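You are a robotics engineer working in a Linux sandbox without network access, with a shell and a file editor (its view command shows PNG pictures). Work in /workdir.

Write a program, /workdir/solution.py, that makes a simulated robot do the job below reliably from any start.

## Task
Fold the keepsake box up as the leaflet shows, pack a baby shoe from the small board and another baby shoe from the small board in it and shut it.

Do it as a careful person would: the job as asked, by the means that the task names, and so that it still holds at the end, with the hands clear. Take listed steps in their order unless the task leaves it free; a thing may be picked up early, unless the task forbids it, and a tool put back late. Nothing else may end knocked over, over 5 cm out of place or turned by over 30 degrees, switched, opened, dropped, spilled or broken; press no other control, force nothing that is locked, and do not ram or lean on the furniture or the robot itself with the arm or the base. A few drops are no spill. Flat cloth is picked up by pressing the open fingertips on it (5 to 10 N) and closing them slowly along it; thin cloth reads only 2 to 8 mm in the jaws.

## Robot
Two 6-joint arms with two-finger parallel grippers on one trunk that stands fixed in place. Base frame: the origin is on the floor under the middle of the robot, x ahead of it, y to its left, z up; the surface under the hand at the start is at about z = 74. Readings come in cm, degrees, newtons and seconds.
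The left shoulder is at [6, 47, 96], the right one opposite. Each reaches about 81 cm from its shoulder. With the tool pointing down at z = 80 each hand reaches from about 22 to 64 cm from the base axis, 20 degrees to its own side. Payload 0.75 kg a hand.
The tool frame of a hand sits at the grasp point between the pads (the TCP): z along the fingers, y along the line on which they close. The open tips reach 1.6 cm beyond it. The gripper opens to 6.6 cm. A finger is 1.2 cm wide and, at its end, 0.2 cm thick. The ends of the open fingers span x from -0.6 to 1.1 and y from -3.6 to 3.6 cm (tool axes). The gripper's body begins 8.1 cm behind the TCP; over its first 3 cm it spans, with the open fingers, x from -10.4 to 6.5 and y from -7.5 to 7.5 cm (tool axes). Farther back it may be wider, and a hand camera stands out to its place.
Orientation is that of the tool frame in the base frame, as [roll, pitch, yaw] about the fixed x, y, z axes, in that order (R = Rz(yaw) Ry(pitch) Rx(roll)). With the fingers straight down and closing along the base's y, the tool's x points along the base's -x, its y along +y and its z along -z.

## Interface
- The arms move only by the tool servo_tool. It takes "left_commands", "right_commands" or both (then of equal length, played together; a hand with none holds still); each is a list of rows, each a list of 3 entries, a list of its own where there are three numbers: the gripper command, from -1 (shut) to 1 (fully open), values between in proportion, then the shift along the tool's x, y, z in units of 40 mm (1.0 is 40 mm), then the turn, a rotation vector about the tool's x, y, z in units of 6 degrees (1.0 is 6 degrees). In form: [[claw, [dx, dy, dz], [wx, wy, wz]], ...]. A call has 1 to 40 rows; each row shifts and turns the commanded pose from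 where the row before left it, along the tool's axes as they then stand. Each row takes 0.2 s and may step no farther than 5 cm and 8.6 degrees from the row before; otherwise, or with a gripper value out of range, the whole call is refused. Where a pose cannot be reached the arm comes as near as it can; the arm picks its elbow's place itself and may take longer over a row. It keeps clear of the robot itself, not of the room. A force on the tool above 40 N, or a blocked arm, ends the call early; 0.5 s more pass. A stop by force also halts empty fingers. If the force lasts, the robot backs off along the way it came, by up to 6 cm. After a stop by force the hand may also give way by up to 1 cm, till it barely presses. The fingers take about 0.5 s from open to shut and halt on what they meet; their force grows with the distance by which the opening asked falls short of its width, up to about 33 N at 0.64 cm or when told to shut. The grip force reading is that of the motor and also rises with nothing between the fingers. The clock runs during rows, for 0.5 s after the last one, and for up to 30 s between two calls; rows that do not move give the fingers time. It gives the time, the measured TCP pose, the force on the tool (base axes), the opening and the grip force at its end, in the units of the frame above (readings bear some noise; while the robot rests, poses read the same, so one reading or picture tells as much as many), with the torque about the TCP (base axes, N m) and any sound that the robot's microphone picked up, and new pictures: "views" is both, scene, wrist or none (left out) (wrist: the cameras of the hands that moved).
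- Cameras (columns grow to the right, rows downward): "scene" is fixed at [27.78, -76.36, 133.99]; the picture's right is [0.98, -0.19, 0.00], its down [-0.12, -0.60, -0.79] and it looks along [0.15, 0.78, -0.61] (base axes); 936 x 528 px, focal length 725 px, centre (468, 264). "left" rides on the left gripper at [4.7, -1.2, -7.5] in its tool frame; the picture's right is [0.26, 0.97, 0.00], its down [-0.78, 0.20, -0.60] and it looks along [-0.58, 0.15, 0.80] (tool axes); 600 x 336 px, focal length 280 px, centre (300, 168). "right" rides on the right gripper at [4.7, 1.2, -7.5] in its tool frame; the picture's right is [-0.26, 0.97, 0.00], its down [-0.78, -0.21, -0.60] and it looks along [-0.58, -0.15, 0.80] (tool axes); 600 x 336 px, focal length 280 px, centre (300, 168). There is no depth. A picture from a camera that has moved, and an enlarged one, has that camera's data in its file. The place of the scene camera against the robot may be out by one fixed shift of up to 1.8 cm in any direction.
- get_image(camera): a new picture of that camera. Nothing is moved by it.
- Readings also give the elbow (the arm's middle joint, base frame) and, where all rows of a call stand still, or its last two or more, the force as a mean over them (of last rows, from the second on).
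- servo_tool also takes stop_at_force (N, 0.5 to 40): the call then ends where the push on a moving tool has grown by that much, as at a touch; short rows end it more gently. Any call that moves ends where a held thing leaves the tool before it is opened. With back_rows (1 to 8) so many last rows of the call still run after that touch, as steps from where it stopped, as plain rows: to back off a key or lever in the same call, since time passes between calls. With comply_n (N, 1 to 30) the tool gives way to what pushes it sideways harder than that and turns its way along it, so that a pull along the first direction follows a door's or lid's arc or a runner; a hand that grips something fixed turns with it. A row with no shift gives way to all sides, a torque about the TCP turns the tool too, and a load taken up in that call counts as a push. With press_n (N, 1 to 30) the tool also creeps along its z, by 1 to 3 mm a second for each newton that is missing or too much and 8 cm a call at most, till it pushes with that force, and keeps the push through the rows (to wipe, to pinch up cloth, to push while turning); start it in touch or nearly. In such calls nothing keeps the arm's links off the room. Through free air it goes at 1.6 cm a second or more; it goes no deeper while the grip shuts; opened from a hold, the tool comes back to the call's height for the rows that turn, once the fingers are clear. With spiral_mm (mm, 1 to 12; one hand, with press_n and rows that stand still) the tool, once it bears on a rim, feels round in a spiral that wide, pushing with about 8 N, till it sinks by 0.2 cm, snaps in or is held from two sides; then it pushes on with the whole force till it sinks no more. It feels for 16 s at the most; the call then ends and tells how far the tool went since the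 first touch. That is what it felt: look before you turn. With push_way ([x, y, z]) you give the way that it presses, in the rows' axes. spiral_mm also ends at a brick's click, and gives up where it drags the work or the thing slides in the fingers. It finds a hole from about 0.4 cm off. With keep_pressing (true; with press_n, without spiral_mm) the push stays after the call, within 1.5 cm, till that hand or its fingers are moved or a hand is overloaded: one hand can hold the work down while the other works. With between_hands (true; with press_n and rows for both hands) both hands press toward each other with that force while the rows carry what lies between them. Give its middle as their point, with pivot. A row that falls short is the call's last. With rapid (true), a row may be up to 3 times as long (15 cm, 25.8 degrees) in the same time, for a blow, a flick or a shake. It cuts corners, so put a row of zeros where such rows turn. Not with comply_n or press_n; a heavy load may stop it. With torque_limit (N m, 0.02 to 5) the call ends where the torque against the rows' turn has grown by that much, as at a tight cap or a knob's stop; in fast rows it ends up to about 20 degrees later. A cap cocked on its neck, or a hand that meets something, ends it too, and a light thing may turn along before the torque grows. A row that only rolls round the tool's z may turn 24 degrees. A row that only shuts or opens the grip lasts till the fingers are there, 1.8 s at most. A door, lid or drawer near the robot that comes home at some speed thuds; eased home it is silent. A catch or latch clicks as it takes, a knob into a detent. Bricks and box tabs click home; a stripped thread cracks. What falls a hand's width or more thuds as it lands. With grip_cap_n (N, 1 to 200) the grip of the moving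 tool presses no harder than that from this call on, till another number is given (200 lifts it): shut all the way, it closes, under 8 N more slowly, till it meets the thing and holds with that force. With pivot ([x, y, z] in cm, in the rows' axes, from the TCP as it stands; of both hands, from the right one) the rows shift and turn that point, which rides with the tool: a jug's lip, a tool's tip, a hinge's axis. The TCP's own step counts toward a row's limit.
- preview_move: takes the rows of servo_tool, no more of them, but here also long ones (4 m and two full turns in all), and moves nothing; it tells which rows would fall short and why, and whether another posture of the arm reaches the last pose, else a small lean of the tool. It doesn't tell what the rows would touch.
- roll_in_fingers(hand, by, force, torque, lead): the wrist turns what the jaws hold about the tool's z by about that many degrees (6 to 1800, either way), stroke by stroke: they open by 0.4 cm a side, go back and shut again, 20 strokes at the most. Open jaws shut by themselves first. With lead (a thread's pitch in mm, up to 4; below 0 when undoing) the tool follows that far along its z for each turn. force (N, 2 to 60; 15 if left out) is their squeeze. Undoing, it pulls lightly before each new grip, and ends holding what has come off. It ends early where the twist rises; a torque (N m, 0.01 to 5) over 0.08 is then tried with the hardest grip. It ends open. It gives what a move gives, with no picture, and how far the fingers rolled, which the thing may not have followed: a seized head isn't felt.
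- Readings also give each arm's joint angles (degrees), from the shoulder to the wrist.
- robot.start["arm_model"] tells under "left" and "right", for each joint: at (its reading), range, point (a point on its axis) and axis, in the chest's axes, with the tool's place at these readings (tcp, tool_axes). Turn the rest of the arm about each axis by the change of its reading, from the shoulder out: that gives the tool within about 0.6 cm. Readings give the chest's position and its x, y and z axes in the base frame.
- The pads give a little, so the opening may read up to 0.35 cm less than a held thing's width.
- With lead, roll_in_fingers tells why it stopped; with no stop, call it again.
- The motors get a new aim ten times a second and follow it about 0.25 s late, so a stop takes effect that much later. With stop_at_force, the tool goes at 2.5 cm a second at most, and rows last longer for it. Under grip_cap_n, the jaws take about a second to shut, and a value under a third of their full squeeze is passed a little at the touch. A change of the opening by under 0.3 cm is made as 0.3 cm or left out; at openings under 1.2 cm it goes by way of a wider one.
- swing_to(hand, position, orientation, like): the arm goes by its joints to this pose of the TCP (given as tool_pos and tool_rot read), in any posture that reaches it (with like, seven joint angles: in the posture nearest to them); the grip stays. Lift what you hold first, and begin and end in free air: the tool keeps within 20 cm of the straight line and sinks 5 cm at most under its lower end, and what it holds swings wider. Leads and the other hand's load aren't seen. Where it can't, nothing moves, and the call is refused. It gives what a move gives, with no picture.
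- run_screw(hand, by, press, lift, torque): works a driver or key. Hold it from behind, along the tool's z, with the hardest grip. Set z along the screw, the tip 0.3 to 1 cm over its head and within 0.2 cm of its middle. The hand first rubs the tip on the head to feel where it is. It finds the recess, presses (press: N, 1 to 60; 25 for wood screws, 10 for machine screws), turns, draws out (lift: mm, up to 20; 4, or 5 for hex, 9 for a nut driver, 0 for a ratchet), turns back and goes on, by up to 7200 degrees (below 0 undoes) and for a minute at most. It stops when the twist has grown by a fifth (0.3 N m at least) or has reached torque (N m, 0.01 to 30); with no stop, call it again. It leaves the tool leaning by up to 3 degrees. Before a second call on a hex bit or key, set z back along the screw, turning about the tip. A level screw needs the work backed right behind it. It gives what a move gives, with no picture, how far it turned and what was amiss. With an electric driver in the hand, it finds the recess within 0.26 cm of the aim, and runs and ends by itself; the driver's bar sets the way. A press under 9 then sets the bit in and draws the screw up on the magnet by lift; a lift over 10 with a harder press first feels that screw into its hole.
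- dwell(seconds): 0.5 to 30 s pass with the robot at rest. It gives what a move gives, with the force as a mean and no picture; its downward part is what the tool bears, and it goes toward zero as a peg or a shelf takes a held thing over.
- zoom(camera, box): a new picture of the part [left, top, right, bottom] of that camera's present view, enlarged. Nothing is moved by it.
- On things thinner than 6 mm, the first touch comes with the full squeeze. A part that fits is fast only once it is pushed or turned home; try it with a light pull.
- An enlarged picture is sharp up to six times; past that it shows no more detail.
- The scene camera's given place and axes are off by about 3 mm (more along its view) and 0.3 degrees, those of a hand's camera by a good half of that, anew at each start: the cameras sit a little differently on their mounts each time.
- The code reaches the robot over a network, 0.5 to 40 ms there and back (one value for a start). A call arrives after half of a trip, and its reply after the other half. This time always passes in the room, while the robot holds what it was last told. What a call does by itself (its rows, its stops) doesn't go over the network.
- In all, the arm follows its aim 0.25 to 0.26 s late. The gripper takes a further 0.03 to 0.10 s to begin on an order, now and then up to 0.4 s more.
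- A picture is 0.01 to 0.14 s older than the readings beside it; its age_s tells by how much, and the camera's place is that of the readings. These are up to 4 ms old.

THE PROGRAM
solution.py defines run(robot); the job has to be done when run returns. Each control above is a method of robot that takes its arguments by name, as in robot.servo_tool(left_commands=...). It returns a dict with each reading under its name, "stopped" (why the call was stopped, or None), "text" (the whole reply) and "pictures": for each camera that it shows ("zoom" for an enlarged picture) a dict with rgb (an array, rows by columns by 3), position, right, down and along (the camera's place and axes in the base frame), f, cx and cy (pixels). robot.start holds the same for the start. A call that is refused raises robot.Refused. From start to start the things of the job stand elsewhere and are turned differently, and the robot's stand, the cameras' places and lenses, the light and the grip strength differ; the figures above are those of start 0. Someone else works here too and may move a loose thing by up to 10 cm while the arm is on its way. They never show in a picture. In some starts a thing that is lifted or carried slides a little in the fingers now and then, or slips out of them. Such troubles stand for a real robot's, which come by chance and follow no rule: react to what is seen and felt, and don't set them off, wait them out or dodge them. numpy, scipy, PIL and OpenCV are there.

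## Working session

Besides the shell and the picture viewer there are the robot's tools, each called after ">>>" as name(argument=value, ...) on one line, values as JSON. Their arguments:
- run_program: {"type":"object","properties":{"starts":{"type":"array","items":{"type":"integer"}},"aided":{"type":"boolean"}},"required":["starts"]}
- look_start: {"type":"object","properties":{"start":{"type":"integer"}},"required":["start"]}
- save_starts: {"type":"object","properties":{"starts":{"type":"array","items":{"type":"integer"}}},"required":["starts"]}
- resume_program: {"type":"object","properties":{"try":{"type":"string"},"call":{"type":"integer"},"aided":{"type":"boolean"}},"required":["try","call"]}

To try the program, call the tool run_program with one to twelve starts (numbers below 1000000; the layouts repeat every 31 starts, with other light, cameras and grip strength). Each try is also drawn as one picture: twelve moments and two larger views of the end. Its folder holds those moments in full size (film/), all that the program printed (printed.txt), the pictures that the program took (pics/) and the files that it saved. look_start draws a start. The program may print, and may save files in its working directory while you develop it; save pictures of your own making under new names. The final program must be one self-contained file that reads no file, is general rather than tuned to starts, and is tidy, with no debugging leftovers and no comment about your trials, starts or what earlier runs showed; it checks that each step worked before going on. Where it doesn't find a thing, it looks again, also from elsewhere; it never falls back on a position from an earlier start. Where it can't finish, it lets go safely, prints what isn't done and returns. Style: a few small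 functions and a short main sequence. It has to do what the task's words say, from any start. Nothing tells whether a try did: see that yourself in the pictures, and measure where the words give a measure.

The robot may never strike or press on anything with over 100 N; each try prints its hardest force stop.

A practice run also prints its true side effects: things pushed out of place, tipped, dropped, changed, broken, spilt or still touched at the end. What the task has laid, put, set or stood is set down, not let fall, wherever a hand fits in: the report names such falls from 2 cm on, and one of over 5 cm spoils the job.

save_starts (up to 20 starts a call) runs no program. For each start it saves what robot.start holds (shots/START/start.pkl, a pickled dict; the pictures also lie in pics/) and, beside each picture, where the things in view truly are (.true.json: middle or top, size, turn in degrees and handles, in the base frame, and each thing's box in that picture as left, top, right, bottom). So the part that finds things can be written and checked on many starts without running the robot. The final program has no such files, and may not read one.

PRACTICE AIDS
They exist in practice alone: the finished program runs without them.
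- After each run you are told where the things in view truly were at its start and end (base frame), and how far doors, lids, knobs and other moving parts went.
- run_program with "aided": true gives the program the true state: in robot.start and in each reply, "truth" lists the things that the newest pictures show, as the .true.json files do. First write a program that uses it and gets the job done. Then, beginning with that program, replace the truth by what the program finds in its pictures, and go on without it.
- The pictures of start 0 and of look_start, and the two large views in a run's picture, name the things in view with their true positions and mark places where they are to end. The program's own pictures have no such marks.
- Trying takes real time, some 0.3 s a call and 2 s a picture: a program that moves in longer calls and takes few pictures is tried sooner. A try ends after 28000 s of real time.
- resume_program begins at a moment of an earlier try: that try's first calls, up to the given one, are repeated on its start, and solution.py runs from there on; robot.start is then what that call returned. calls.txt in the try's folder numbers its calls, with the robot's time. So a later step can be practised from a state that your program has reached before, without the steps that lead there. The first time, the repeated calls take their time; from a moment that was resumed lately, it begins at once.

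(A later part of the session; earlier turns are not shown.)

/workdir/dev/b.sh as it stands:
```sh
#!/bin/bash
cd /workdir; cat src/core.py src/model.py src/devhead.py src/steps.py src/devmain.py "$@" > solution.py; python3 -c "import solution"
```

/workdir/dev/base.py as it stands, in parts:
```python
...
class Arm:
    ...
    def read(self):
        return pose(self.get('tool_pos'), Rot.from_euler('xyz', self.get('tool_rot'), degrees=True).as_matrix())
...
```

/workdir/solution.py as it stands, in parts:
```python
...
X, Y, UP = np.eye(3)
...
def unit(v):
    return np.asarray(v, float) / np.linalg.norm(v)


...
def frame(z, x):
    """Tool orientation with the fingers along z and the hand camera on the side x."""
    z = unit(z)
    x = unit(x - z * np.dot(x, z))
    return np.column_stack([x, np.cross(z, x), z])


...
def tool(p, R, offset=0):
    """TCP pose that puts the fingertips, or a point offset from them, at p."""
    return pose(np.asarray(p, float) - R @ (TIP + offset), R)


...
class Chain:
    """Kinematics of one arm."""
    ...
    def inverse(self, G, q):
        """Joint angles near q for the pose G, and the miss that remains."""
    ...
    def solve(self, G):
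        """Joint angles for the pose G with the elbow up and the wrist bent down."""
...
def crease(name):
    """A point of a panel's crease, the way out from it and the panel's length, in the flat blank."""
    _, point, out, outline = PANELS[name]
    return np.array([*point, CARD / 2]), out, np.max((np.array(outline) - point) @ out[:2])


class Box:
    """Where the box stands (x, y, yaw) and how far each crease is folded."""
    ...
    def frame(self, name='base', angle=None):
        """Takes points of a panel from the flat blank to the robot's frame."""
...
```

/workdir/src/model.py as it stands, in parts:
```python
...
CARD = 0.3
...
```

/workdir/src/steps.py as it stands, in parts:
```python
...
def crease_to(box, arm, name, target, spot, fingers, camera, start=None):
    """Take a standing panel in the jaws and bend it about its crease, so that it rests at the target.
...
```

```bash
cd /workdir; cat src/model.py src/devhead.py src/steps.py src/devmain.py src/m1.py; cat dev/fake.py
```

```text
# ---------------------------------------------------------------- the box
# Flat blank, base in the middle: x leads to the far side wall, y to the front wall.

CARD = 0.3


def mirrored(half):
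    return half + [(-x, y) for x, y in half[::-1]]


def blank_panels():
    """Each panel's parent, a point of its crease, the way out from the crease, and its outline."""
    panels = {
        'base': (None, None, None, mirrored([(8.15, 8.15), (8.15, -8.15)])),
        'front': ('base', (0, 8.15), Y, mirrored([(8.28, 13.66), (8.28, 8.15)])),
        'top': ('front', (0, 13.66), Y, mirrored([(7.9, 14.34), (7.9, 13.66)])),
        'inner': ('top', (0, 14.34), Y, mirrored([(7.57, 19.78), (7.9, 14.34)])),
        'back': ('base', (0, -8.15), -Y, mirrored([(8.28, -8.15), (8.28, -13.66)])),
        'lid': ('back', (0, -13.66), -Y, mirrored([(7.8, -13.66), (7.8, -28.97)])),
        'flap': ('lid', (0, -28.97), -Y, mirrored([(7.4, -28.97), (6.1, -33.5)])),
    }
    wing = [(7.8, -14.2), (9, -14.4), (10.3, -15.7), (11.5, -17.3), (12.45, -19.2), (12.45, -26.3), (7.8, -28.1)]
    ear = [(8.48, 7.8), (8.48, 13.75), (12.4, 13.75), (13.45, 11.9), (13.45, 7.8)]
    for side, s in (('far', 1), ('near', -1)):
        wall = [(8.15, 7.8), (13.65, 7.8), (13.65, -7.8), (8.15, -7.8)]
        panels[f'{side} wall'] = ('base', (s * 8.15, 0), s * X, [(s * x, y) for x, y in wall])
        panels[f'{side} wing'] = ('lid', (s * 7.8, -22.75), s * X, [(s * x, y) for x, y in wing])
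        for end, e in (('front', 1), ('back', -1)):
            outline = [(s * x, e * y) for x, y in ear]
            panels[f'{side} {end} ear'] = (f'{side} wall', (s * 11, e * 7.8), e * Y, outline)
    return panels


PANELS = blank_panels()


def placed(x, y, yaw):
    return pose([x, y, TABLE], rot(yaw * UP))


def crease(name):
    """A point of a panel's crease, the way out from it and the panel's length, in the flat blank."""
    _, point, out, outline = PANELS[name]
    return np.array([*point, CARD / 2]), out, np.max((np.array(outline) - point) @ out[:2])


class Box:
    """Where the box stands (x, y, yaw) and how far each crease is folded."""

    def __init__(self, place):
        self.place = np.array(place, float)
        self.angles = {name: 0. for name in PANELS if name != 'base'}

    def frame(self, name='base', angle=None):
        """Takes points of a panel from the flat blank to the robot's frame."""
        if name == 'base':
            return placed(*self.place)
        parent, point, out, _ = PANELS[name]
        angle = self.angles[name] if angle is None else angle
        return self.frame(parent) @ about(np.array([*point, CARD / 2]), angle * np.cross(out, UP))


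import pickle, os
np.set_printoptions(precision=1, suppress=True, linewidth=200)
NAMES={'right side':'near wall','left side':'far wall','right front ear':'near front ear','left front ear':'far front ear','right back ear':'near back ear','left back ear':'far back ear','front wall':'front','wall top':'top','inner wall':'inner','back wall':'back','lid':'lid','right lid wing':'near wing','left lid wing':'far wing','lid flap':'flap'}
OFF0 = {'left': [1.27,0.15,-0.12,-2.45,-1.14,-0.21], 'right': [-0.8,-0.15,-0.03,1.72,0.93,-2.71]}
def truth(r):
    o={}
    for t in r.get('truth') or []:
        if 'now' in t: o[NAMES[t['name'][13:]]]=t['now']
        if t['name']=='keepsake box': o['place']=[*t['centre'][:2],(t['yaw']+360)%360-180]; o['tilt']=t['tilt']
    return o
def short(o): return ' '.join(f"{''.join(w[0] for w in k.split()) if ' ' in k else k}{'g' if 'wing' in k else ''}={v:.0f}" for k,v in o.items() if k!='place' and abs(v)>.9)+f" {o.get('place')}"
RIG=[]
def log(tag,arm=None,box=None,only=None):
    r=RIG[0].last; s=''; t=truth(r)
    if only: t={k:v for k,v in t.items() if k in only or k in('place','tilt')}
    if arm: s=f"{apply(np.linalg.inv(box.frame())@arm.pose(),TIP)} F{np.array(arm.reading('ft_force'))} w{arm.reading('grip_width')}"
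    print(f"#{RIG[0].robot.n}",tag,s,short(t))
def snap(name,P=None,half=22,cam='scene'):
    rig=RIG[0]
    if getattr(rig.robot.r,'fake',0): return
    if cam!='scene': c=rig.robot.get_image(camera=cam)['pictures'][cam]
    else:
        c=rig.start['pictures']['scene']; D=np.array(P)-c['position']; d=D@c['along']; x,y=D@c['right']/d*c['f']+c['cx'],D@c['down']/d*c['f']+c['cy']; w=half*c['f']/d
        c=rig.robot.zoom(camera='scene',box=[int(v) for v in (max(0,x-w),max(0,y-w*.56),min(936,x+w),min(528,y+w*.56))])['pictures']['zoom']
    cv2.imwrite(name+'.png',c['rgb'][...,::-1])
class Counted:
    def __init__(s,r): s.r=r; s.n=0; s.start=r.start; s.Refused=r.Refused
    def __getattr__(s,k):
        def f(**a):
            s.n+=1; o=getattr(s.r,k)(**a)
            if o.get('stopped'): print('STOP',s.n,o['stopped'][:150])
            elif k=='servo_tool' and 'short' in o['text']: print('SHORT',s.n,[l for l in o['text'].split('\n') if 'short' in l][0][:200])
            return o
        return f
# ---------------------------------------------------------------- basic moves

CREASE_TORQUE = 23.     # N cm at which a long crease yields


def hover(arm, G, width, height=8):
    """Queue a move to a place above the pose G."""
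    return arm.swing(pose(height * UP) @ G, width)


def withdraw(arm, height=8):
    """Queue a move off the work, straight up."""
    if arm.load.any():
        arm.stay(load=0)
    arm.free = True
    return arm.shift(height * UP, step=1.5)


def park(arm):
    """Queue a move to the arm's own side, clear of the other arm."""
    return arm.swing(tool([36, arm.sign * 27, TABLE + 20], leaning(arm.sign * Y, 10, arm.sign * Y)))


def press(arm, G, force):
    """Queue a gentle landing at the pose G that ends with the given push."""
    arm.to(pose(1.5 * UP) @ G, step=2).to(pose(.1 * UP) @ G, step=.5)
    return arm.stay(load=-force * UP, rows=3)


def holding(box, arm, spot, lean=30):
    """Pose of the shut fingertips on a spot of the flat card, leaning to the arm's own side."""
    B = box.frame()
    side = arm.sign * B[:3, 1]
    return tool(apply(B, [*spot, CARD]), leaning(side, lean, -side))


def hold(box, arm, spot, lean=30, force=13):
    G = holding(box, arm, spot, lean)
    hover(arm, G, 0).go()
    press(arm, G, force).go()


def slide(rig, box, place, spots):
    """Drag the box to a place under the fingertips; spots maps an arm to its spot and lean."""
    for arm, (spot, lean) in spots.items():
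        if not arm.load.any():
            hover(arm, holding(box, arm, spot, lean), 0)
    if any(arm.rows for arm in spots):
        rig.go()
    for arm, (spot, lean) in spots.items():
        if not arm.load.any():
            press(arm, holding(box, arm, spot, lean), 7)
    if any(arm.rows for arm in spots):
        rig.go()
    start, change = box.place, place - box.place
    count = int(max(np.linalg.norm(change[:2]) / 1.0, abs(change[2]) / 2.5)) + 1
    for s in np.arange(1, count + 1) / count:
        box.place = start + s * change
        for arm, (spot, lean) in spots.items():
            G = pose(.1 * UP) @ holding(box, arm, spot, lean)
            pull = unit(G[:3, 3] - arm.goal()[:3, 3]) * [1, 1, 0]
            arm.to(G, load=2.2 * pull - 7 * UP, step=3, turn=6)
    for arm in spots:
        arm.stay(load=-7 * UP)
    rig.go()


# ---------------------------------------------------------------- folding

def raise_flap(box, arm, name, lean, along, length=None, camera=-1):
    """Hook one finger under the edge of a panel that lies on the table, and swing it upright.

    The fingertip first lifts the cut edge a little by friction at one of its corners, then rolls
    toward `lean` so that its other corner gets under the card.
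    """
    point, out, span = crease(name)
    span = length or span
    B = box.frame()
    hinge = apply(B, (point + along * lean) * [1, 1, 0])
    out, lean = B[:3, :3] @ out, B[:3, :3] @ lean
    upright = frame(-UP, camera * lean)
    corner = upright.T @ (OPEN / 2 * out - .5 * lean)

    def radial(angle):
        return rot(angle * np.cross(out, UP)) @ out

    def hand(p, tilt, roll, yaw=0):
        R = rot(yaw * np.cross(lean, out)) @ rot(tilt * np.cross(UP, out)) @ rot(roll * np.cross(UP, lean)) @ upright
        return tool(p, R, corner)

    edge = hinge + span * out
    G = hand(edge + .8 * out, 8, -3, 10)
    hover(arm, G, OPEN).go()
    press(arm, G, 1.5).go(); log('down', arm, box, [name])
    arm.to(hand(edge, 8, -3, 10), load=-1.5 * UP - 2 * out, step=.3).stay(load=-1.5 * UP - 7 * out, rows=3).go(); log('edge', arm, box, [name])
    arm.to(hand(edge + .55 * UP, 8, 27, 10), load=-7 * out, turn=2.5).go(); log('roll', arm, box, [name])
    arm.to(hand(edge + .55 * UP, 14, 27, -2), turn=2.5).go(); log('yaw', arm, box, [name])
    for angle, inset, tilt, push in ((15, 0, 14, 6), (30, 0, 14, 6), (45, 0, 14, 5), (58, .3, 12, 3), (72, 1, 8, 1), (90, 1.8, 3, 0)):
        reach = span - inset
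        load = min(1, angle / 22) * CREASE_TORQUE / reach * radial(angle + 90) - push * radial(angle)
        arm.to(hand(hinge + reach * radial(angle), tilt, 27 - angle / 8), load=load, step=.5).go(); log(f'arc{angle}', arm, box, [name,'top','inner'])
    arm.to(hand(hinge + (span - 1.5) * radial(50), 3, 16), load=0, step=1)
    withdraw(arm).go()
    box.angles[name] = 60


def overfold(target):
    """The angle to which a crease is bent so that it springs back to the target."""
    return (target + 17) / .85


def crease_to(box, arm, name, target, spot, fingers, camera, start=None):
    """Take a standing panel in the jaws and bend it about its crease, so that it rests at the target.

    The spot and the fingers' way are given in the flat blank; camera tells on which side the hand's camera is.
    """
    grip = tool([*spot, CARD / 2], frame(fingers, camera * np.cross(UP, fingers)))
    now = box.angles[name]
    start = now if start is None else start
    jaws = box.frame(name, start) @ grip
    middle = (apply(box.frame(name), [*spot, CARD / 2]) - apply(jaws, TIP)) * [1, 1, 0]
    hover(arm, pose(middle) @ jaws, OPEN * .7).go()
    arm.free = False
    arm.to(pose(middle) @ jaws, step=1.5).to(jaws, width=0, rows=6).stay(rows=2).go(); log('clamp', arm, box, [name])
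    peak = overfold(target)
    for angle in np.linspace(start, peak, int(abs(peak - start) / 5) + 2)[1:]:
        arm.to(box.frame(name, angle) @ grip, turn=6)
    arm.go(); log(f'peak{peak:.0f}', arm, box, [name])
    for angle in np.linspace(peak, target, 8)[1:]:
        arm.to(box.frame(name, angle) @ grip, turn=6)
    arm.stay(width=3, rows=3)
    withdraw(arm).go(); log('rest', arm, box, [name])
    box.angles[name] = target


def stand_wall(box, arm, name, target, along):
    """Bend a raised side wall or lid flap to its angle, holding it from above."""
    point, out, span = crease(name)
    lean = -Y if out[0] else -X
    spot = point + along * lean + (span - 3.2) * out
    fingers = -unit(out + .2 * lean)
    crease_to(box, arm, name, target, spot[:2], fingers, np.sign(np.cross(UP, fingers) @ -lean), 90)


def fold_ear(box, arm, side, end):
    s, e = (1 if side == 'far' else -1), (1 if end == 'front' else -1)
    crease_to(box, arm, f'{side} {end} ear', 83, (s * 11, e * 11.4), -s * X, -e if s < 0 else -e)


def roll_over(rig, box):
    """Turn the top of the front wall in over the ears and pinch it until its tabs click into the floor."""
    arm, B = rig.left, box.frame()

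    def hand(outer, inner):
        outer, inner = np.array([0, *outer]), np.array([0, *inner])
        across = unit(outer - inner)
        G = tool((outer + inner) / 2, frame(np.cross(across, X), -X))
        return dict(G=B @ G, width=np.linalg.norm(outer - inner))

    def inner_tip(angle, reach=4.2):
        a = np.radians(angle)
        return np.array([8.1 - reach * np.sin(a) - min(angle, 150) / 150 * .7, 5.8 + reach * np.cos(a)])

    def push(angle):
        a = np.radians(angle)
        return B[:3, :3] @ [0, -5 * np.cos(a) + 2.5 * np.sin(a), -5 * np.sin(a) - 2.5 * np.cos(a)]

    first = hand((18.5, 4.6), (15.3, 9.5))
    hover(arm, first['G'], first['width']).go()
    arm.to(**first).go()
    arm.to(**hand((11.6, 5), (8.4, 10)), load=-2 * B[:3, 1] - 1.5 * UP, step=1).go(); log('up', arm, box, ['front', 'top', 'inner'])
    for angle, outer in ((22, (9.8, 4.7)), (45, (8.5, 4.2)), (68, (8.4, 4)), (90, (8.4, 4))):
        arm.to(**hand(outer, inner_tip(angle)), load=push(angle), step=.7, turn=3).go(); log(f'over{angle}', arm, box, ['front', 'top', 'inner','far wall','near wall','far front ear','near front ear'])
    snap('over90', apply(B, [0, 5, 4]), 16)
    park(withdraw(rig.right, 12)).go()
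    for angle, outer in ((115, (8.4, 3.6)), (140, (8.4, 2.6)), (160, (8.4, 1.9))):
        arm.to(**hand(outer, inner_tip(angle)), load=-UP * (170 - angle) / 15, step=.7, turn=3).go(); log(f'over{angle}', arm, box, ['front', 'top', 'inner','far wall','near wall','far front ear','near front ear'])
    snap('over160', apply(B, [0, 5, 4]), 16)
    arm.free = False
    arm.to(hand((8.4, 1.6), (7.3, 1.6))['G'], width=0, load=0, rows=5).stay(rows=3).go(); log('pinch', arm, box); print(rig.last['text'][:300])
    arm.stay(width=4, rows=3).go(); log('open', arm, box)
    withdraw(arm, 10).go(); log('open', arm, box)
    box.angles.update(front=90, top=90, inner=90)


def fold_sides(rig, box):
    left, right = rig.arms
    away = np.clip(box.place[0], 40.5, 41)
    B = box.frame()
    spots = {left: ((np.clip(36 - apply(B, [0, 11, 0])[0], -6, 6), 11), 30),
             right: ((np.clip(36 - apply(B, [0, -19, 0])[0], -6, 6), -19), 15)}
    slide(rig, box, np.array([35, -9, 0]), spots)
    park(withdraw(right)); withdraw(left).go(); look(rig, box)
    hold(box, left, (2, 2))
    raise_flap(box, right, 'far wall', -Y, 4)
    park(withdraw(left)).go(); look(rig, box)
    stand_wall(box, right, 'far wall', 86, 2)
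    park(right).go(); look(rig, box)
    slide(rig, box, np.array([away, -7, -6]), {left: ((0, 11), 30), right: ((0, -19), 15)})
    park(withdraw(right)); withdraw(left).go(); look(rig, box)
    hold(box, left, (-1, 2))
    raise_flap(box, right, 'near wall', -Y, 3)
    park(withdraw(left)).go(); look(rig, box)
    stand_wall(box, right, 'near wall', 86, 2)
    park(right).go(); look(rig, box)


def fold_ears(rig, box):
    left, right = rig.arms
    slide(rig, box, np.array([36, -5, 0]), {left: ((0, 16), 25), right: ((0, -19), 15)})
    for arm, other, end in ((right, left, 'back'), (left, right, 'front')):
        park(withdraw(arm)) if arm.load.any() else None
        if other.load.any():
            other.stay(load=-13 * UP).go()
        else:
            hold(box, other, (0, -19), 15)
        look(rig, box)
        for side in ('far', 'near'):
            fold_ear(box, arm, side, end)
        park(arm).go()
        if arm is right:
            park(withdraw(left)).go()
    park(withdraw(right)).go(); look(rig, box)


def fold_front(rig, box):
    left, right = rig.arms
    hold(box, right, (0, -1.5), 22)
    look(rig, box)
    raise_flap(box, left, 'front', -X, 0, length=11.63, camera=1)
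    look(rig, box)
    roll_over(rig, box)
    park(left).go(); look(rig, box)


def look(rig, box):
    t=truth(rig.last)
    if 'place' in t: box.place=np.array(t['place'],float)
    box.angles.update({k:v for k,v in t.items() if k in box.angles})
def setup(robot):
    robot=Counted(robot)
    if 'arm_model' not in robot.start or 'scene' not in robot.start.get('pictures',{}):
        s0=pickle.load(open('/workdir/shots/0/start.pkl','rb'))
        robot.start=dict(robot.start,arm_model=s0['arm_model'],pictures=s0['pictures']); robot.start.setdefault('chest position',s0['chest position'])
    rig=Rig(robot); RIG[:]=[rig]
    for a in rig.arms:
        a.offsets=np.array(OFF0[a.side])*(not getattr(robot.r,'fake',0))
    box=Box([41,-1.6,9]); RIG.append(box); look(rig,box)
    return rig,box
def refresh(rig,box):
    if not getattr(rig.robot.r,'fake',0):
        rig.last=dict(rig.last,truth=rig.robot.get_image(camera='scene')['truth'])
    look(rig,box)
def run(robot):
    rig,box=setup(robot)
    park(rig.left); park(rig.right).go(); refresh(rig,box)
    fold_sides(rig,box); log('SIDES')
    fold_ears(rig,box); log('EARS')
    fold_front(rig,box); log('FRONT')
import sys,pickle,numpy as np,importlib,io,contextlib
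sys.path.insert(0,'/workdir'); sys.path.insert(0,'/workdir/dev')
import solution as S
from scipy.spatial import cKDTree
import itertools
def hullpts(a,b,n=6):
    out=[]
    for s in np.linspace(0,1,n):
        x0,x1,y0,y1,z=np.array(a)*(1-s)+np.array(b)*s
        for x in np.linspace(x0,x1,max(2,int(abs(x1-x0)/1.)+1)):
            for y in np.linspace(y0,y1,max(2,int(abs(y1-y0)/1.)+1)): out.append((x,y,z))
    return np.array(out)
def hand(w,side):
    s=1 if side=='right' else -1; P={}
    for f in (1,-1):
        P[f'finger{f}']=np.vstack([hullpts((-.2,.8,f*w/2,f*(w/2+.25),1.6),(-2.4,2.8,f*(w/2+.5),f*(w/2+2.9),-4.1),8),hullpts((-2.4,2.8,f*(w/2+.5),f*(w/2+2.9),-4.1),(-2.4,2.8,f*(w/2+.5),f*(w/2+2.9),-8.1),4)])
    P['rail']=hullpts((-2.6,2.6,-7.5,7.5,-8.1),(-2.6,2.6,-7.5,7.5,-10.6),3)
    P['body']=hullpts((-3,3,-3,3,-10.6),(-3,3,-3,3,-23),10)
    P['cam']=hullpts((3.4,6.5,s*1.2-1.3,s*1.2+1.3,-7.2),(3.4,6.5,s*1.2-1.3,s*1.2+1.3,-10.2),3)
    P['mount']=hullpts((-10.8,-2,-2.5,2.5,-8.3),(-10.8,-2,-2.5,2.5,-14),5)
    return np.vstack(list(P.values())),np.concatenate([[k]*len(v) for k,v in P.items()])
class Fake:
    fake=1
    class Refused(Exception): pass
    def __init__(s,n,state=None):
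        s.start=pickle.load(open(f'/workdir/shots/{n}/start.pkl','rb')); s.ch={a:S.Chain(s.start,a) for a in('left','right')}
        s.q={a:np.array(s.start[a+'_joint angles'])[S.JOINTS] for a in s.ch}; s.w={a:6.6 for a in s.ch}; s.T={a:s.ch[a].forward(s.q[a]) for a in s.ch}; s.n=0; s.t=0; s.trace=[]
        s.start=dict(s.start,**s.reply())
    def reply(s):
        r={'stopped':None,'text':''}
        for a in s.ch:
            r[a+'_tool_pos']=s.ch[a].forward(s.q[a])[:3,3]; r[a+'_joint angles']=np.insert(s.q[a],2,0); r[a+'_grip_width']=max(s.w[a],.3); r[a+'_ft_force']=np.zeros(3)
        return r
    def servo_tool(s,left_commands=None,right_commands=None,**o):
        s.n+=1; C={'left':left_commands,'right':right_commands}; W={}
        def warn(k,v,txt):
            if k not in W or v<W[k][0]: W[k]=(v,txt)
        n=len(left_commands or right_commands); s.t+=.2*n+.5
        for i in range(n):
            pts={}
            for a in s.ch:
                if C[a]:
                    c,d,r=C[a][i]; assert np.linalg.norm(d)*4<5 and np.linalg.norm(r)*6<8.6,(s.n,d,r)
                    s.T[a]=s.T[a]@S.pose(np.array(d)*4,S.rot(np.array(r)*6)); s.w[a]=(c+1)*3.3
                    s.q[a],m=s.ch[a].inverse(s.T[a],s.q[a]); q=s.q[a]
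                    if m>.1: warn(a+'miss',-m,f'{a} miss {m:.1f}')
                    if abs(q[4])<18: warn(a+'pitch',abs(q[4]),f'{a} pitch {q[4]:.0f}')
                    if abs(q[5])>168: warn(a+'roll',-abs(q[5]),f'{a} roll {q[5]:.0f}')
                    d=np.linalg.norm(s.T[a][:3,3]-20*s.T[a][:3,2]-s.ch[a].points[1])
                    if d>58: warn(a+'far',-d,f'{a} reach {d:.1f}')
                ar=[x for x in S.RIG[0].arms if x.side==a][0]
                T=s.ch[a].forward(s.q[a]-(ar.bend+S.LAG*ar.way)*1) if ar.load.any() else s.T[a]
                P,N=hand(s.w[a],a); P=S.apply(T,P); pts[a]=(P,N)
                if C[a]:
                    k=(P[:,0]<19)&(P[:,2]<84)
                    if k.any(): warn(a+'stand',P[k,0].min(),f'{a} {N[k][0]} near stand x={P[k,0].min():.1f} z={P[k,2].min():.1f}')
                    lf=51+(P[:,2]-74)*.5-P[:,0]; k=(lf<0)&(abs(P[:,1])<20)
                    if k.any(): warn(a+'leaf',lf[k].min(),f'{a} {N[k][0]} leaflet {lf[k].min():.1f}')
                    body=np.array(['finger' not in x for x in N])
                    if P[body,2].min()<75.5: warn(a+'table',P[body,2].min(),f'{a} body z {P[body,2].min():.1f}')
                    k=(P[:,1]>17)&(P[:,2]<79)
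                    if k.any(): warn(a+'shoe',P[k,2].min(),f'{a} {N[k][0]} in shoe zone y={P[k,1].max():.1f} z={P[k,2].min():.1f}')
            d,j=cKDTree(pts['left'][0]).query(pts['right'][0],distance_upper_bound=3); k=d.argmin()
            if d[k]<2.5: warn('hands',d[k],f"hands {d[k]:.1f} L.{pts['left'][1][j[k]]} R.{pts['right'][1][k]} row{i}/{n}")
        if W:
            f=sys._getframe(); st=[]
            while f:
                if f.f_code.co_filename.endswith('solution.py') and f.f_code.co_name not in('f','go','run'): st.append(f'{f.f_code.co_name}:{f.f_lineno}')
                f=f.f_back
            print('!!',s.n,'<'.join(st),'; '.join(v[1] for v in W.values()),file=sys.stderr)
        return s.reply()
if __name__=='__main__':
    f=Fake(int(sys.argv[1]) if len(sys.argv)>1 else 0)
    with contextlib.redirect_stdout(io.StringIO()) as o: S.run(f)
    print('calls',f.n,'time',f.t, o.getvalue().strip().split('\n')[-1][:200])
```

View /workdir/start0/pics/000_scene.png

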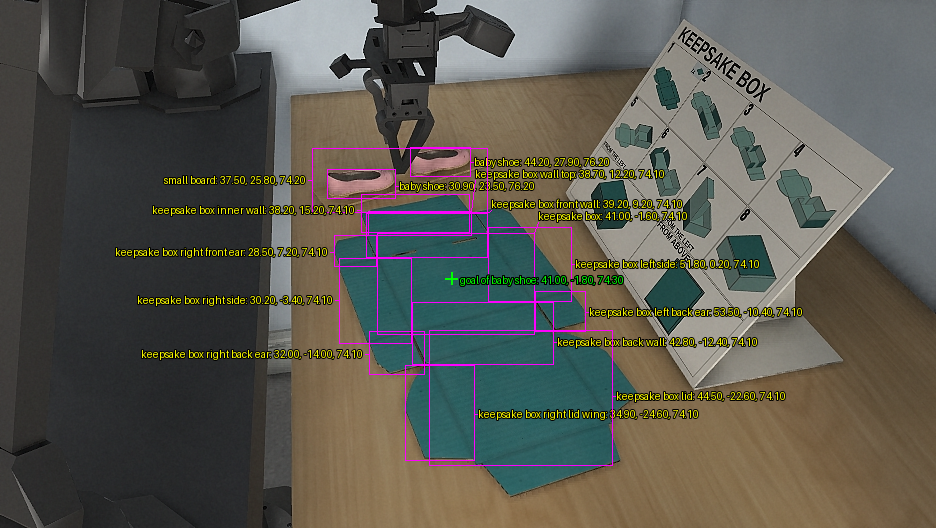

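```bash
cd /workdir; cat shots/0/pics/*scene.true.json 2>/dev/null | python3 -c "
import json,sys
d=json.load(sys.stdin)
for t in (d if isinstance(d,list) else d.get('things',d)): print(t)
" | cut -c1-330; ls shots/0 shots/0/pics; dev/b.sh src/m1.py; python3 dev/fake.py 2>&1 | tail -20
```

```text
{'name': 'keepsake box', 'centre': [41.0, -1.6, 74.1], 'size': [16.3, 16.3, 0.3], 'yaw': -171.0, 'tilt': 0, 'foot_top_z': [74.0, 74.3], 'box': [377, 233, 534, 334]}
{'name': 'baby shoe', 'centre': [44.2, 27.9, 76.2], 'size': [4.4, 10.7, 3.6], 'yaw': -68.0, 'tilt': 0, 'foot_top_z': [74.4, 78.0], 'box': [410, 147, 470, 176]}
{'name': 'keepsake box inside', 'top': [41.0, -1.8, 74.3], 'size': [13.6, 12.6], 'yaw': -171.0}
{'name': 'baby shoe', 'centre': [30.9, 23.5, 76.2], 'size': [4.4, 10.7, 3.6], 'yaw': -73.0, 'tilt': 0, 'foot_top_z': [74.4, 78.0], 'box': [327, 169, 395, 198]}
{'name': 'keepsake box right side', 'centre': [30.2, -3.4, 74.1], 'moves': 'turns', 'axis': [-0.16, 0.99, 0.0], 'pivot': [32.9, -2.9, 74.1], 'now': -0.0, 'shut_open': [90.0, 0.0], 'box': [339, 258, 411, 343]}
{'name': 'keepsake box right back ear', 'centre': [32.0, -14.0, 74.1], 'handles': [[32.8, -16.2, 74.1]], 'moves': 'turns', 'axis': [-0.99, -0.16, 0.0], 'pivot': [31.4, -11.1, 74.1], 'now': 0.0, 'shut_open': [90.0, 0.0], 'box': [369, 331, 424, 374]}
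{'name': 'keepsake box back wall', 'centre': [42.8, -12.4, 74.1], 'moves': 'turns', 'axis': [-0.99, -0.16, 0.0], 'pivot': [42.3, -9.6, 74.1], 'now': -0.0, 'shut_open': [90.0, 0.0], 'box': [412, 302, 553, 364]}
{'name': 'keepsake box right front ear', 'centre': [28.5, 7.2, 74.1], 'handles': [[28.5, 9.5, 74.1]], 'moves': 'turns', 'axis': [0.99, 0.16, 0.0], 'pivot': [28.9, 4.3, 74.1], 'now': -0.0, 'shut_open': [90.0, 0.0], 'box': [334, 235, 376, 266]}
{'name': 'keepsake box right lid wing', 'centre': [34.9, -24.6, 74.1], 'handles': [[33.3, -26.2, 74.1]], 'moves': 'turns', 'axis': [-0.16, 0.99, 0.0], 'pivot': [36.9, -23.9, 74.1], 'now': 0.0, 'shut_open': [90.0, 0.0], 'box': [405, 365, 474, 460]}
{'name': 'keepsake box lid', 'centre': [44.5, -22.6, 74.1], 'moves': 'turns', 'axis': [-0.99, -0.16, 0.0], 'pivot': [43.2, -15.1, 74.1], 'now': 0.0, 'shut_open': [90.0, 0.0], 'box': [429, 330, 612, 465]}
{'name': 'keepsake box front wall', 'centre': [39.2, 9.2, 74.1], 'moves': 'turns', 'axis': [0.99, 0.16, 0.0], 'pivot': [39.6, 6.5, 74.1], 'now': -0.0, 'shut_open': [90.0, 0.0], 'box': [366, 213, 487, 257]}
{'name': 'keepsake box left side', 'centre': [51.8, 0.2, 74.1], 'moves': 'turns', 'axis': [0.16, -0.99, 0.0], 'pivot': [49.0, -0.2, 74.1], 'now': -0.0, 'shut_open': [90.0, 0.0], 'box': [488, 227, 571, 301]}
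{'name': 'keepsake box left back ear', 'centre': [53.5, -10.4, 74.1], 'handles': [[52.8, -12.8, 74.1]], 'moves': 'turns', 'axis': [-0.99, -0.16, 0.0], 'pivot': [53.1, -7.5, 74.1], 'now': 0.0, 'shut_open': [90.0, 0.0], 'box': [535, 291, 585, 331]}
{'name': 'keepsake box wall top', 'centre': [38.7, 12.2, 74.1], 'moves': 'turns', 'axis': [0.99, 0.16, 0.0], 'pivot': [38.7, 11.9, 74.1], 'now': -0.0, 'shut_open': [90.0, 0.0], 'box': [368, 211, 471, 235]}
{'name': 'small board', 'centre': [37.5, 25.8, 74.2], 'size': [7.0, 28.0, 0.4], 'yaw': -71.0, 'tilt': 0, 'foot_top_z': [74.0, 74.4], 'box': [312, 148, 487, 212]}
{'name': 'keepsake box inner wall', 'centre': [38.2, 15.2, 74.1], 'handles': [[37.9, 17.1, 74.1]], 'moves': 'turns', 'axis': [0.99, 0.16, 0.0], 'pivot': [38.6, 12.6, 74.1], 'now': -0.0, 'shut_open': [90.0, 0.0], 'box': [361, 194, 469, 232]}
shots/0:
pics
start.pkl

shots/0/pics:
000_left.json
000_left.png
000_left.true.json
000_right.json
000_right.png
000_right.true.json
000_scene.json
000_scene.png
000_scene.true.json
!! 12 raise_flap:429<fold_sides:527 right rail leaflet -0.4
Traceback (most recent call last):
  File "/workdir/dev/fake.py", line 74, in <module>
    with contextlib.redirect_stdout(io.StringIO()) as o: S.run(f)
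                                                         ~~~~~^^^
  File "/workdir/solution.py", line 589, in run
    fold_sides(rig,box); log('SIDES')
    ~~~~~~~~~~^^^^^^^^^
  File "/workdir/solution.py", line 529, in fold_sides
    stand_wall(box, right, 'far wall', 86, 2)
    ~~~~~~~~~~^^^^^^^^^^^^^^^^^^^^^^^^^^^^^^^
  File "/workdir/solution.py", line 474, in stand_wall
    crease_to(box, arm, name, target, spot[:2], fingers, np.sign(np.cross(UP, fingers) @ -lean), 90)
    ~~~~~~~~~^^^^^^^^^^^^^^^^^^^^^^^^^^^^^^^^^^^^^^^^^^^^^^^^^^^^^^^^^^^^^^^^^^^^^^^^^^^^^^^^^^^^^^^
  File "/workdir/solution.py", line 459, in crease_to
    arm.to(box.frame(name, angle) @ grip, turn=6)
    ~~~~~~^^^^^^^^^^^^^^^^^^^^^^^^^^^^^^^^^^^^^^^
  File "/workdir/solution.py", line 181, in to
    raise Failure(f'the {self.side} hand cannot reach {np.round(G[:3, 3])}')
solution.Failure: the right hand cannot reach [ 41. -12.  77.]
```

```bash
cd /workdir; cat > tmp/r1.py <<'E'
import sys; sys.path.insert(0,'/workdir'); sys.path.insert(0,'/workdir/dev')
from solution import *
import pickle
st=pickle.load(open('shots/0/start.pkl','rb'))
for side in ('right','left'):
  ch=Chain(st,side); sg=1 if side=='left' else -1
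  for name,place in (('far wall',(35,-9,0)),('far wall',(40.5,-7,0)),('near wall',(40.5,-7,-6)),('near wall',(36,-7,0))):
    box=Box(place); point,out,span=crease(name); lean=sg*Y
    for ln in (0,.2,.5):
      for cam in (1,-1):
        spot=point+2*lean+(span-3.2)*out; fingers=-unit(out+ln*lean)
        grip=tool([*spot[:2],.15],frame(fingers,cam*np.cross(UP,fingers)))
        G=box.frame(name,90)@grip; q,m=ch.solve(G); s=f'{side} {name} {place} ln{ln} cam{cam} x={G[:3,0].round(1)} {q.round()} {m:.1f}'
        for a in range(90,126,3): q,m=ch.inverse(box.frame(name,a)@grip,q)
        print(s,q.round(),round(m,1))
E
python3 tmp/r1.py
```

```text
right far wall (35, -9, 0) ln0 cam1 x=[ 0. -1.  0.] [ 44.  46.  73.  -0.  61. -46.] 0.0 [ 56.  38.  99. -52.  35.   8.] 0.0
right far wall (35, -9, 0) ln0 cam-1 x=[0. 1. 0.] [ 44.  45.  75.   0.  60. 134.] 0.0 [ 56.  37. 100. -53.  34. 175.] 3.9
right far wall (35, -9, 0) ln0.2 cam1 x=[-0.  -1.  -0.2] [ 41.  41.  83.  11.  49. -56.] 0.0 [ 53.  34. 108. -67.  20.  20.] 0.0
right far wall (35, -9, 0) ln0.2 cam-1 x=[0.  1.  0.2] [ 40.  41.  84.  12.  48. 123.] 0.0 [ 52.  34. 109. -69.  19. 175.] 7.6
right far wall (35, -9, 0) ln0.5 cam1 x=[-0.  -0.9 -0.4] [ 36.  38.  93.  36.  38. -81.] 0.0 [  46.   32.  115.  175.    7. -175.] 13.4
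right far wall (35, -9, 0) ln0.5 cam-1 x=[0.  0.9 0.4] [35. 38. 94. 37. 38. 97.] 0.0 [ 46.  33. 117. 175.  11. -63.] 4.5
right far wall (40.5, -7, 0) ln0 cam1 x=[ 0. -1.  0.] [ 42.  58.  49.  -0.  73. -48.] 0.0 [ 52.  44.  85. -45.  38.  -5.] 0.0
right far wall (40.5, -7, 0) ln0 cam-1 x=[0. 1. 0.] [ 41.  57.  51.   0.  72. 131.] 0.0 [ 52.  44.  86. -45.  37. 175.] 0.2
right far wall (40.5, -7, 0) ln0.2 cam1 x=[-0.  -1.  -0.2] [ 39.  52.  63.  10.  59. -56.] 0.0 [ 49.  40.  94. -49.  21.  -2.] 0.0
right far wall (40.5, -7, 0) ln0.2 cam-1 x=[0.  1.  0.2] [ 38.  51.  64.  10.  58. 123.] 0.0 [ 48.  40.  95. -51.  20. 175.] 1.2
right far wall (40.5, -7, 0) ln0.5 cam1 x=[-0.  -0.9 -0.4] [ 34.  47.  75.  31.  46. -76.] 0.0 [ 43.  38. 103.   6.  -3. -61.] 0.0
right far wall (40.5, -7, 0) ln0.5 cam-1 x=[0.  0.9 0.4] [ 33.  47.  76.  31.  46. 103.] 0.0 [ 42.  38. 104. 175.   3. -51.] 0.1
right near wall (40.5, -7, -6) ln0 cam1 x=[0.1 1.  0. ] [ 56.  37.  91.   0.  52. 152.] 0.0 [ 44.  54.  65.  25.  84. 132.] 0.0
right near wall (40.5, -7, -6) ln0 cam-1 x=[-0.1 -1.   0. ] [ 56.  38.  89.  -0.  53. -28.] 0.0 [ 44.  55.  63.  25.  85. -47.] 0.0
right near wall (40.5, -7, -6) ln0.2 cam1 x=[0.1 1.  0.2] [ 53.  32. 101.  10.  37. 142.] 0.0 [ 41.  48.  78.  33.  72. 124.] 0.0
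right near wall (40.5, -7, -6) ln0.2 cam-1 x=[-0.1 -1.  -0.2] [ 54.  33. 100.   9.  38. -37.] 0.0 [ 41.  49.  76.  33.  73. -55.] 0.0
right near wall (40.5, -7, -6) ln0.5 cam1 x=[0.1 0.9 0.4] [ 49.  29. 113.  44.  22. 106.] 0.0 [ 37.  44.  92.  50.  60. 109.] 0.0
right near wall (40.5, -7, -6) ln0.5 cam-1 x=[-0.1 -0.9 -0.4] [ 50.  29. 112.  42.  22. -72.] 0.0 [ 37.  44.  90.  49.  61. -70.] 0.0
right near wall (36, -7, 0) ln0 cam1 x=[0. 1. 0.] [ 60.  33.  99.   0.  48. 150.] 0.0 [ 47.  49.  75.  24.  80. 128.] 0.0
right near wall (36, -7, 0) ln0 cam-1 x=[ 0. -1.  0.] [ 60.  33.  98.  -0.  49. -30.] 0.0 [ 48.  50.  74.  24.  81. -51.] 0.0
right near wall (36, -7, 0) ln0.2 cam1 x=[-0.   1.   0.2] [ 57.  28. 109.  11.  34. 138.] 0.0 [ 44.  45.  86.  33.  70. 120.] 0.0
right near wall (36, -7, 0) ln0.2 cam-1 x=[ 0.  -1.  -0.2] [ 57.  29. 107.  11.  35. -41.] 0.0 [ 45.  45.  84.  33.  70. -59.] 0.0
right near wall (36, -7, 0) ln0.5 cam1 x=[-0.   0.9  0.4] [ 52.  26. 119.  52.  21.  95.] 0.0 [ 40.  41.  98.  50.  59. 104.] 0.0
right near wall (36, -7, 0) ln0.5 cam-1 x=[ 0.  -0.9 -0.4] [ 53.  26. 118.  49.  21. -82.] 0.0 [ 40.  41.  97.  49.  60. -74.] 0.0
left far wall (35, -9, 0) ln0 cam1 x=[ 0. -1.  0.] [ 55.  60.  31.   0.  81. 145.] 10.2 [ 66.  70.   2. -32. 111. 139.] 15.3
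left far wall (35, -9, 0) ln0 cam-1 x=[0. 1. 0.] [ 56.  60.  31.  -0.  81. -34.] 10.5 [ 66.  70.   2. -31. 107. -38.] 15.2
left far wall (35, -9, 0) ln0.2 cam1 x=[ 0.  -1.   0.2] [ 53.  70.   6.   7.  85. 143.] 12.9 [ 64.  70.   2. -29. 126. 127.] 15.4
left far wall (35, -9, 0) ln0.2 cam-1 x=[-0.   1.  -0.2] [ 53.  70.   6.   7.  85. -37.] 1.8 [ 64.  70.   2. -28. 124. -51.] 15.1
left far wall (35, -9, 0) ln0.5 cam1 x=[ 0.  -0.9  0.4] [ 50.  61.  47.  21.  53. 130.] 0.0 [ 60.  51.  76. -43.  17. 175.] 1.1
left far wall (35, -9, 0) ln0.5 cam-1 x=[-0.   0.9 -0.4] [ 50.  62.  44.  21.  54. -49.] 0.0 [ 60.  51.  75. -41.  18.  -2.] 0.0
left far wall (40.5, -7, 0) ln0 cam1 x=[ 0. -1.  0.] [ 50.  59.  30.   0.  81. 140.] 10.8 [ 60.  70.   2. -29. 103. 138.] 14.9
left far wall (40.5, -7, 0) ln0 cam-1 x=[0. 1. 0.] [ 51.  70.   2.  -0.  95. -39.] 9.5 [ 60.  70.   2. -29.  99. -39.] 15.1
left far wall (40.5, -7, 0) ln0.2 cam1 x=[ 0.  -1.   0.2] [ 48.  61.  33.   8.  71. 136.] 10.1 [ 58.  70.   2. -24. 121. 126.] 14.5
left far wall (40.5, -7, 0) ln0.2 cam-1 x=[-0.   1.  -0.2] [ 48.  70.   7.   7.  85. -42.] 7.3 [ 58.  70.   2. -24. 119. -52.] 14.2
left far wall (40.5, -7, 0) ln0.5 cam1 x=[ 0.  -0.9  0.4] [ 45.  70.  28.  21.  63. 128.] 0.7 [ 54.  53.  72. -27.  16. 159.] 0.0
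left far wall (40.5, -7, 0) ln0.5 cam-1 x=[-0.   0.9 -0.4] [ 45.  70.  24.  20.  66. -51.] 3.1 [ 54.  53.  70. -27.  17. -21.] 0.0
left near wall (40.5, -7, -6) ln0 cam1 x=[0.1 1.  0. ] [ 63.  60.  45.  -0.  75. -33.] 0.0 [ 53.  70.   2.  24. 114. -38.] 9.2
left near wall (40.5, -7, -6) ln0 cam-1 x=[-0.1 -1.   0. ] [ 62.  58.  48.   0.  73. 146.] 0.0 [ 53.  63.  27.  22. 102. 137.] 14.1
left near wall (40.5, -7, -6) ln0.2 cam1 x=[ 0.1  1.  -0.2] [ 60.  51.  63.   8.  57. -40.] 0.0 [ 51.  70.   6.  31. 104. -38.] 2.3
left near wall (40.5, -7, -6) ln0.2 cam-1 x=[-0.1 -1.   0.2] [ 60.  50.  65.   8.  55. 140.] 0.0 [ 50.  70.   2.  33. 107. 144.] 15.4
left near wall (40.5, -7, -6) ln0.5 cam1 x=[ 0.1  0.9 -0.4] [ 57.  45.  80.  28.  38. -59.] 0.0 [ 48.  67.  42.  42.  80. -52.] 0.0
left near wall (40.5, -7, -6) ln0.5 cam-1 x=[-0.1 -0.9  0.4] [ 56.  45.  81.  29.  37. 120.] 0.0 [ 47.  66.  45.  42.  78. 127.] 0.0
left near wall (36, -7, 0) ln0 cam1 x=[0. 1. 0.] [ 67.  56.  52.  -0.  71. -23.] 0.0 [ 56.  70.   2.  29. 111. -26.] 9.7
left near wall (36, -7, 0) ln0 cam-1 x=[ 0. -1.  0.] [ 67.  55.  55.   0.  70. 157.] 0.0 [ 56.  70.  13.  28. 106. 149.] 13.5
left near wall (36, -7, 0) ln0.2 cam1 x=[ 0.   1.  -0.2] [ 66.  48.  70.   6.  52. -28.] 0.0 [ 54.  69.  35.  33.  87. -38.] 0.0
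left near wall (36, -7, 0) ln0.2 cam-1 x=[-0.  -1.   0.2] [ 65.  47.  72.   6.  51. 152.] 0.0 [ 54.  67.  39.  33.  85. 141.] 0.0
left near wall (36, -7, 0) ln0.5 cam1 x=[ 0.   0.9 -0.4] [ 63.  42.  87.  24.  30. -46.] 0.0 [ 52.  57.  63.  47.  65. -53.] 0.0
left near wall (36, -7, 0) ln0.5 cam-1 x=[-0.  -0.9  0.4] [ 63.  41.  88.  25.  29. 133.] 0.0 [ 51.  56.  65.  47.  64. 126.] 0.0
```

```bash
cd /workdir; python3 - <<'E'
s=open('src/steps.py').read()
s=s.replace("""    The spot and the fingers' way are given in the flat blank; camera tells on which side the hand's camera is.
    \"\"\"
    grip = tool([*spot, CARD / 2], frame(fingers, camera * np.cross(UP, fingers)))""","""    The spot, the fingers' way and the side of the hand's camera are given in the flat blank.
    \"\"\"
    grip = tool([*spot, CARD / 2], frame(fingers, camera))""")
s=s.replace("""    fingers = -unit(out + .2 * lean)
    crease_to(box, arm, name, target, spot[:2], fingers, np.sign(np.cross(UP, fingers) @ -lean), 90)""","""    crease_to(box, arm, name, target, spot[:2], -out, lean, 90)""")
s=s.replace("""(s * 11, e * 11.4), -s * X, -e if s < 0 else -e)""","""(s * 10.5, e * 11.2), -s * X - .2 * (s > 0) * e * Y, s * e * Y)""")
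open('src/steps.py','w').write(s)
E
dev/b.sh src/m1.py; python3 dev/fake.py 2>&1 | tail -40
```

```text
!! 3 slide:386<fold_sides:523 left mount in shoe zone y=24.5 z=77.7
!! 4 slide:397<fold_sides:523 left mount in shoe zone y=17.3 z=77.9
!! 10 raise_flap:427<fold_sides:526 right finger1 leaflet -0.1
!! 11 raise_flap:428<fold_sides:526 right rail leaflet -0.4
!! 12 raise_flap:429<fold_sides:526 right rail leaflet -0.4
!! 28 slide:386<fold_sides:530 left mount in shoe zone y=17.6 z=79.0
!! 29 slide:397<fold_sides:530 left mount in shoe zone y=18.9 z=77.8
!! 30 fold_sides:531 left mount in shoe zone y=18.7 z=78.0
!! 33 raise_flap:425<fold_sides:533 right roll 174
!! 34 raise_flap:426<fold_sides:533 right roll 175
!! 35 raise_flap:427<fold_sides:533 right roll 175
!! 36 raise_flap:428<fold_sides:533 right roll 174; right pitch 1
!! 37 raise_flap:429<fold_sides:533 right pitch 1
!! 38 raise_flap:433<fold_sides:533 right pitch 1
!! 39 raise_flap:433<fold_sides:533 right pitch 5
!! 40 raise_flap:433<fold_sides:533 right pitch 11
!! 41 raise_flap:433<fold_sides:533 right pitch 16
!! 53 slide:397<fold_ears:541 left mount in shoe zone y=24.0 z=78.5
!! 54 fold_ears:545 left mount in shoe zone y=25.6 z=79.0
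!! 64 fold_ears:553 left mount in shoe zone y=25.9 z=78.8
!! 70 crease_to:460<fold_ear:478<fold_ears:550 left reach 58.0
!! 82 raise_flap:426<fold_front:561 left finger1 in shoe zone y=19.3 z=75.9
!! 83 raise_flap:427<fold_front:561 left finger1 in shoe zone y=20.8 z=73.0
!! 84 raise_flap:428<fold_front:561 left finger1 in shoe zone y=19.3 z=76.0; left pitch 16
!! 85 raise_flap:429<fold_front:561 left pitch 17; left finger1 in shoe zone y=18.9 z=76.3
!! 86 raise_flap:433<fold_front:561 left pitch 17; left finger1 in shoe zone y=18.6 z=76.7
!! 91 raise_flap:433<fold_front:561 hands 0.6 L.finger-1 R.cam row6/7
!! 92 raise_flap:435<fold_front:561 hands 1.4 L.finger-1 R.cam row0/13
!! 94 roll_over:501<fold_front:563 left finger1 in shoe zone y=19.6 z=78.5
!! 95 roll_over:502<fold_front:563 left finger1 in shoe zone y=17.1 z=79.0
!! 99 roll_over:504<fold_front:563 hands 2.2 L.finger-1 R.cam row5/6
!! 100 roll_over:506<fold_front:563 hands 1.6 L.rail R.cam row7/40
calls 108 time 336.9999999999999 #108 FRONT   None
```

```bash
cd /workdir; ls -t dev | head -8; f=$(ls -t dev/e*.py | head -1); echo $f; cat $f; cat runs/019_start0/printed.txt | cut -c1-200 | head -60
```

```text
b.sh
fake.py
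geom.py
e8.py
e7.py
e5.py
e6.py
e3.py
dev/e8.py
def run(robot):
    b=Bot(robot); L,R=b.L,b.R
    L.off=np.array(OFF0['left']); R.off=np.array(OFF0['right'])
    c=robot.start['pictures']['scene']; out=[]
    al=np.array(c['along']); h=unit([al[0],al[1],0]); rt=np.array(c['right'])
    p=np.array([38,-25,88.])
    for k,y in enumerate((rt,-h,h)):
        zz=unit(-UP+.55*h)
        b.swing({R:pose(p,frame(zz,y))})
        cc=b.near(p-8*zz,26); out.append((cc,R.true())); save(f'g{k}',cc)
    pickle.dump(out,open('g.pkl','wb'))
    b.swing({R:R.at([30,-12,90],frame(-UP,[-1,0,0]),1)})
    for x in (26,23,21,19):
        for ty,tx in ((10,0),(18,24),(30,24)):
            Rr=rotv([0,-ty,0])@rotv([tx,0,0])@frame(-UP,[-1,0,0])
            G=R.at([x,-12,74.],Rr,1); D=np.linalg.inv(R.read())@G
            r=robot.preview_move(right_commands=[[1,list(D[:3,3]/4),list(logr(D[:3,:3])/6)]])
            print(x,ty,tx,r['text'][:230].replace('\n',' '))
    save('st',b.pic('right'))
26 10 0 every row is in reach
26 18 24 right hand would fall short: row 1 (row 1: the arm can't take that pose from this posture; short by 0.8 cm and 1.0 degrees; another posture of the arm reaches the last pose)
26 30 24 right hand would fall short: row 1 (row 1: the arm would meet the robot's body; short by 1.4 cm and 3.0 degrees; no clear posture reaches the last pose from here; it does with the tool turned
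23 10 0 right hand would fall short: row 1 (row 1: the arm would meet the robot's body; short by 0.5 cm and 0.0 degrees; no clear posture reaches the last pose from here; it does with the tool turned 
23 18 24 right hand would fall short: row 1 (row 1: the arm can't take that pose from this posture; short by 2.1 cm and 4.0 degrees; no clear posture reaches the last pose from here; it does with the 
23 30 24 right hand would fall short: row 1 (row 1: the arm would meet the robot's body; short by 3.7 cm and 9.0 degrees; no clear posture reaches the last pose from here; it does with the tool turned
21 10 0 right hand would fall short: row 1 (row 1: the arm would meet the robot's body; short by 1.3 cm and 1.0 degrees; no clear posture reaches the last pose from here; it does with the tool turned 
21 18 24 right hand would fall short: row 1 (row 1: the arm would meet the robot's body; short by 3.0 cm and 5.0 degrees; no clear posture reaches the last pose from here; it does with the tool turned
21 30 24 right hand would fall short: row 1 (row 1: the arm would meet the robot's body; short by 4.0 cm and 9.0 degrees; no clear posture reaches the last pose from here)
19 10 0 right hand would fall short: row 1 (row 1: the arm would meet the robot's body; short by 3.5 cm and 2.0 degrees; no clear posture reaches the last pose from here; it does with the tool turned 
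19 18 24 right hand would fall short: row 1 (row 1: the arm would meet the robot's body; short by 4.4 cm and 7.0 degrees; no clear posture reaches the last pose from here)
19 30 24 right hand would fall short: row 1 (row 1: the arm would meet the robot's body; short by 5.4 cm and 11.0 degrees; no clear posture reaches the last pose from here)
```

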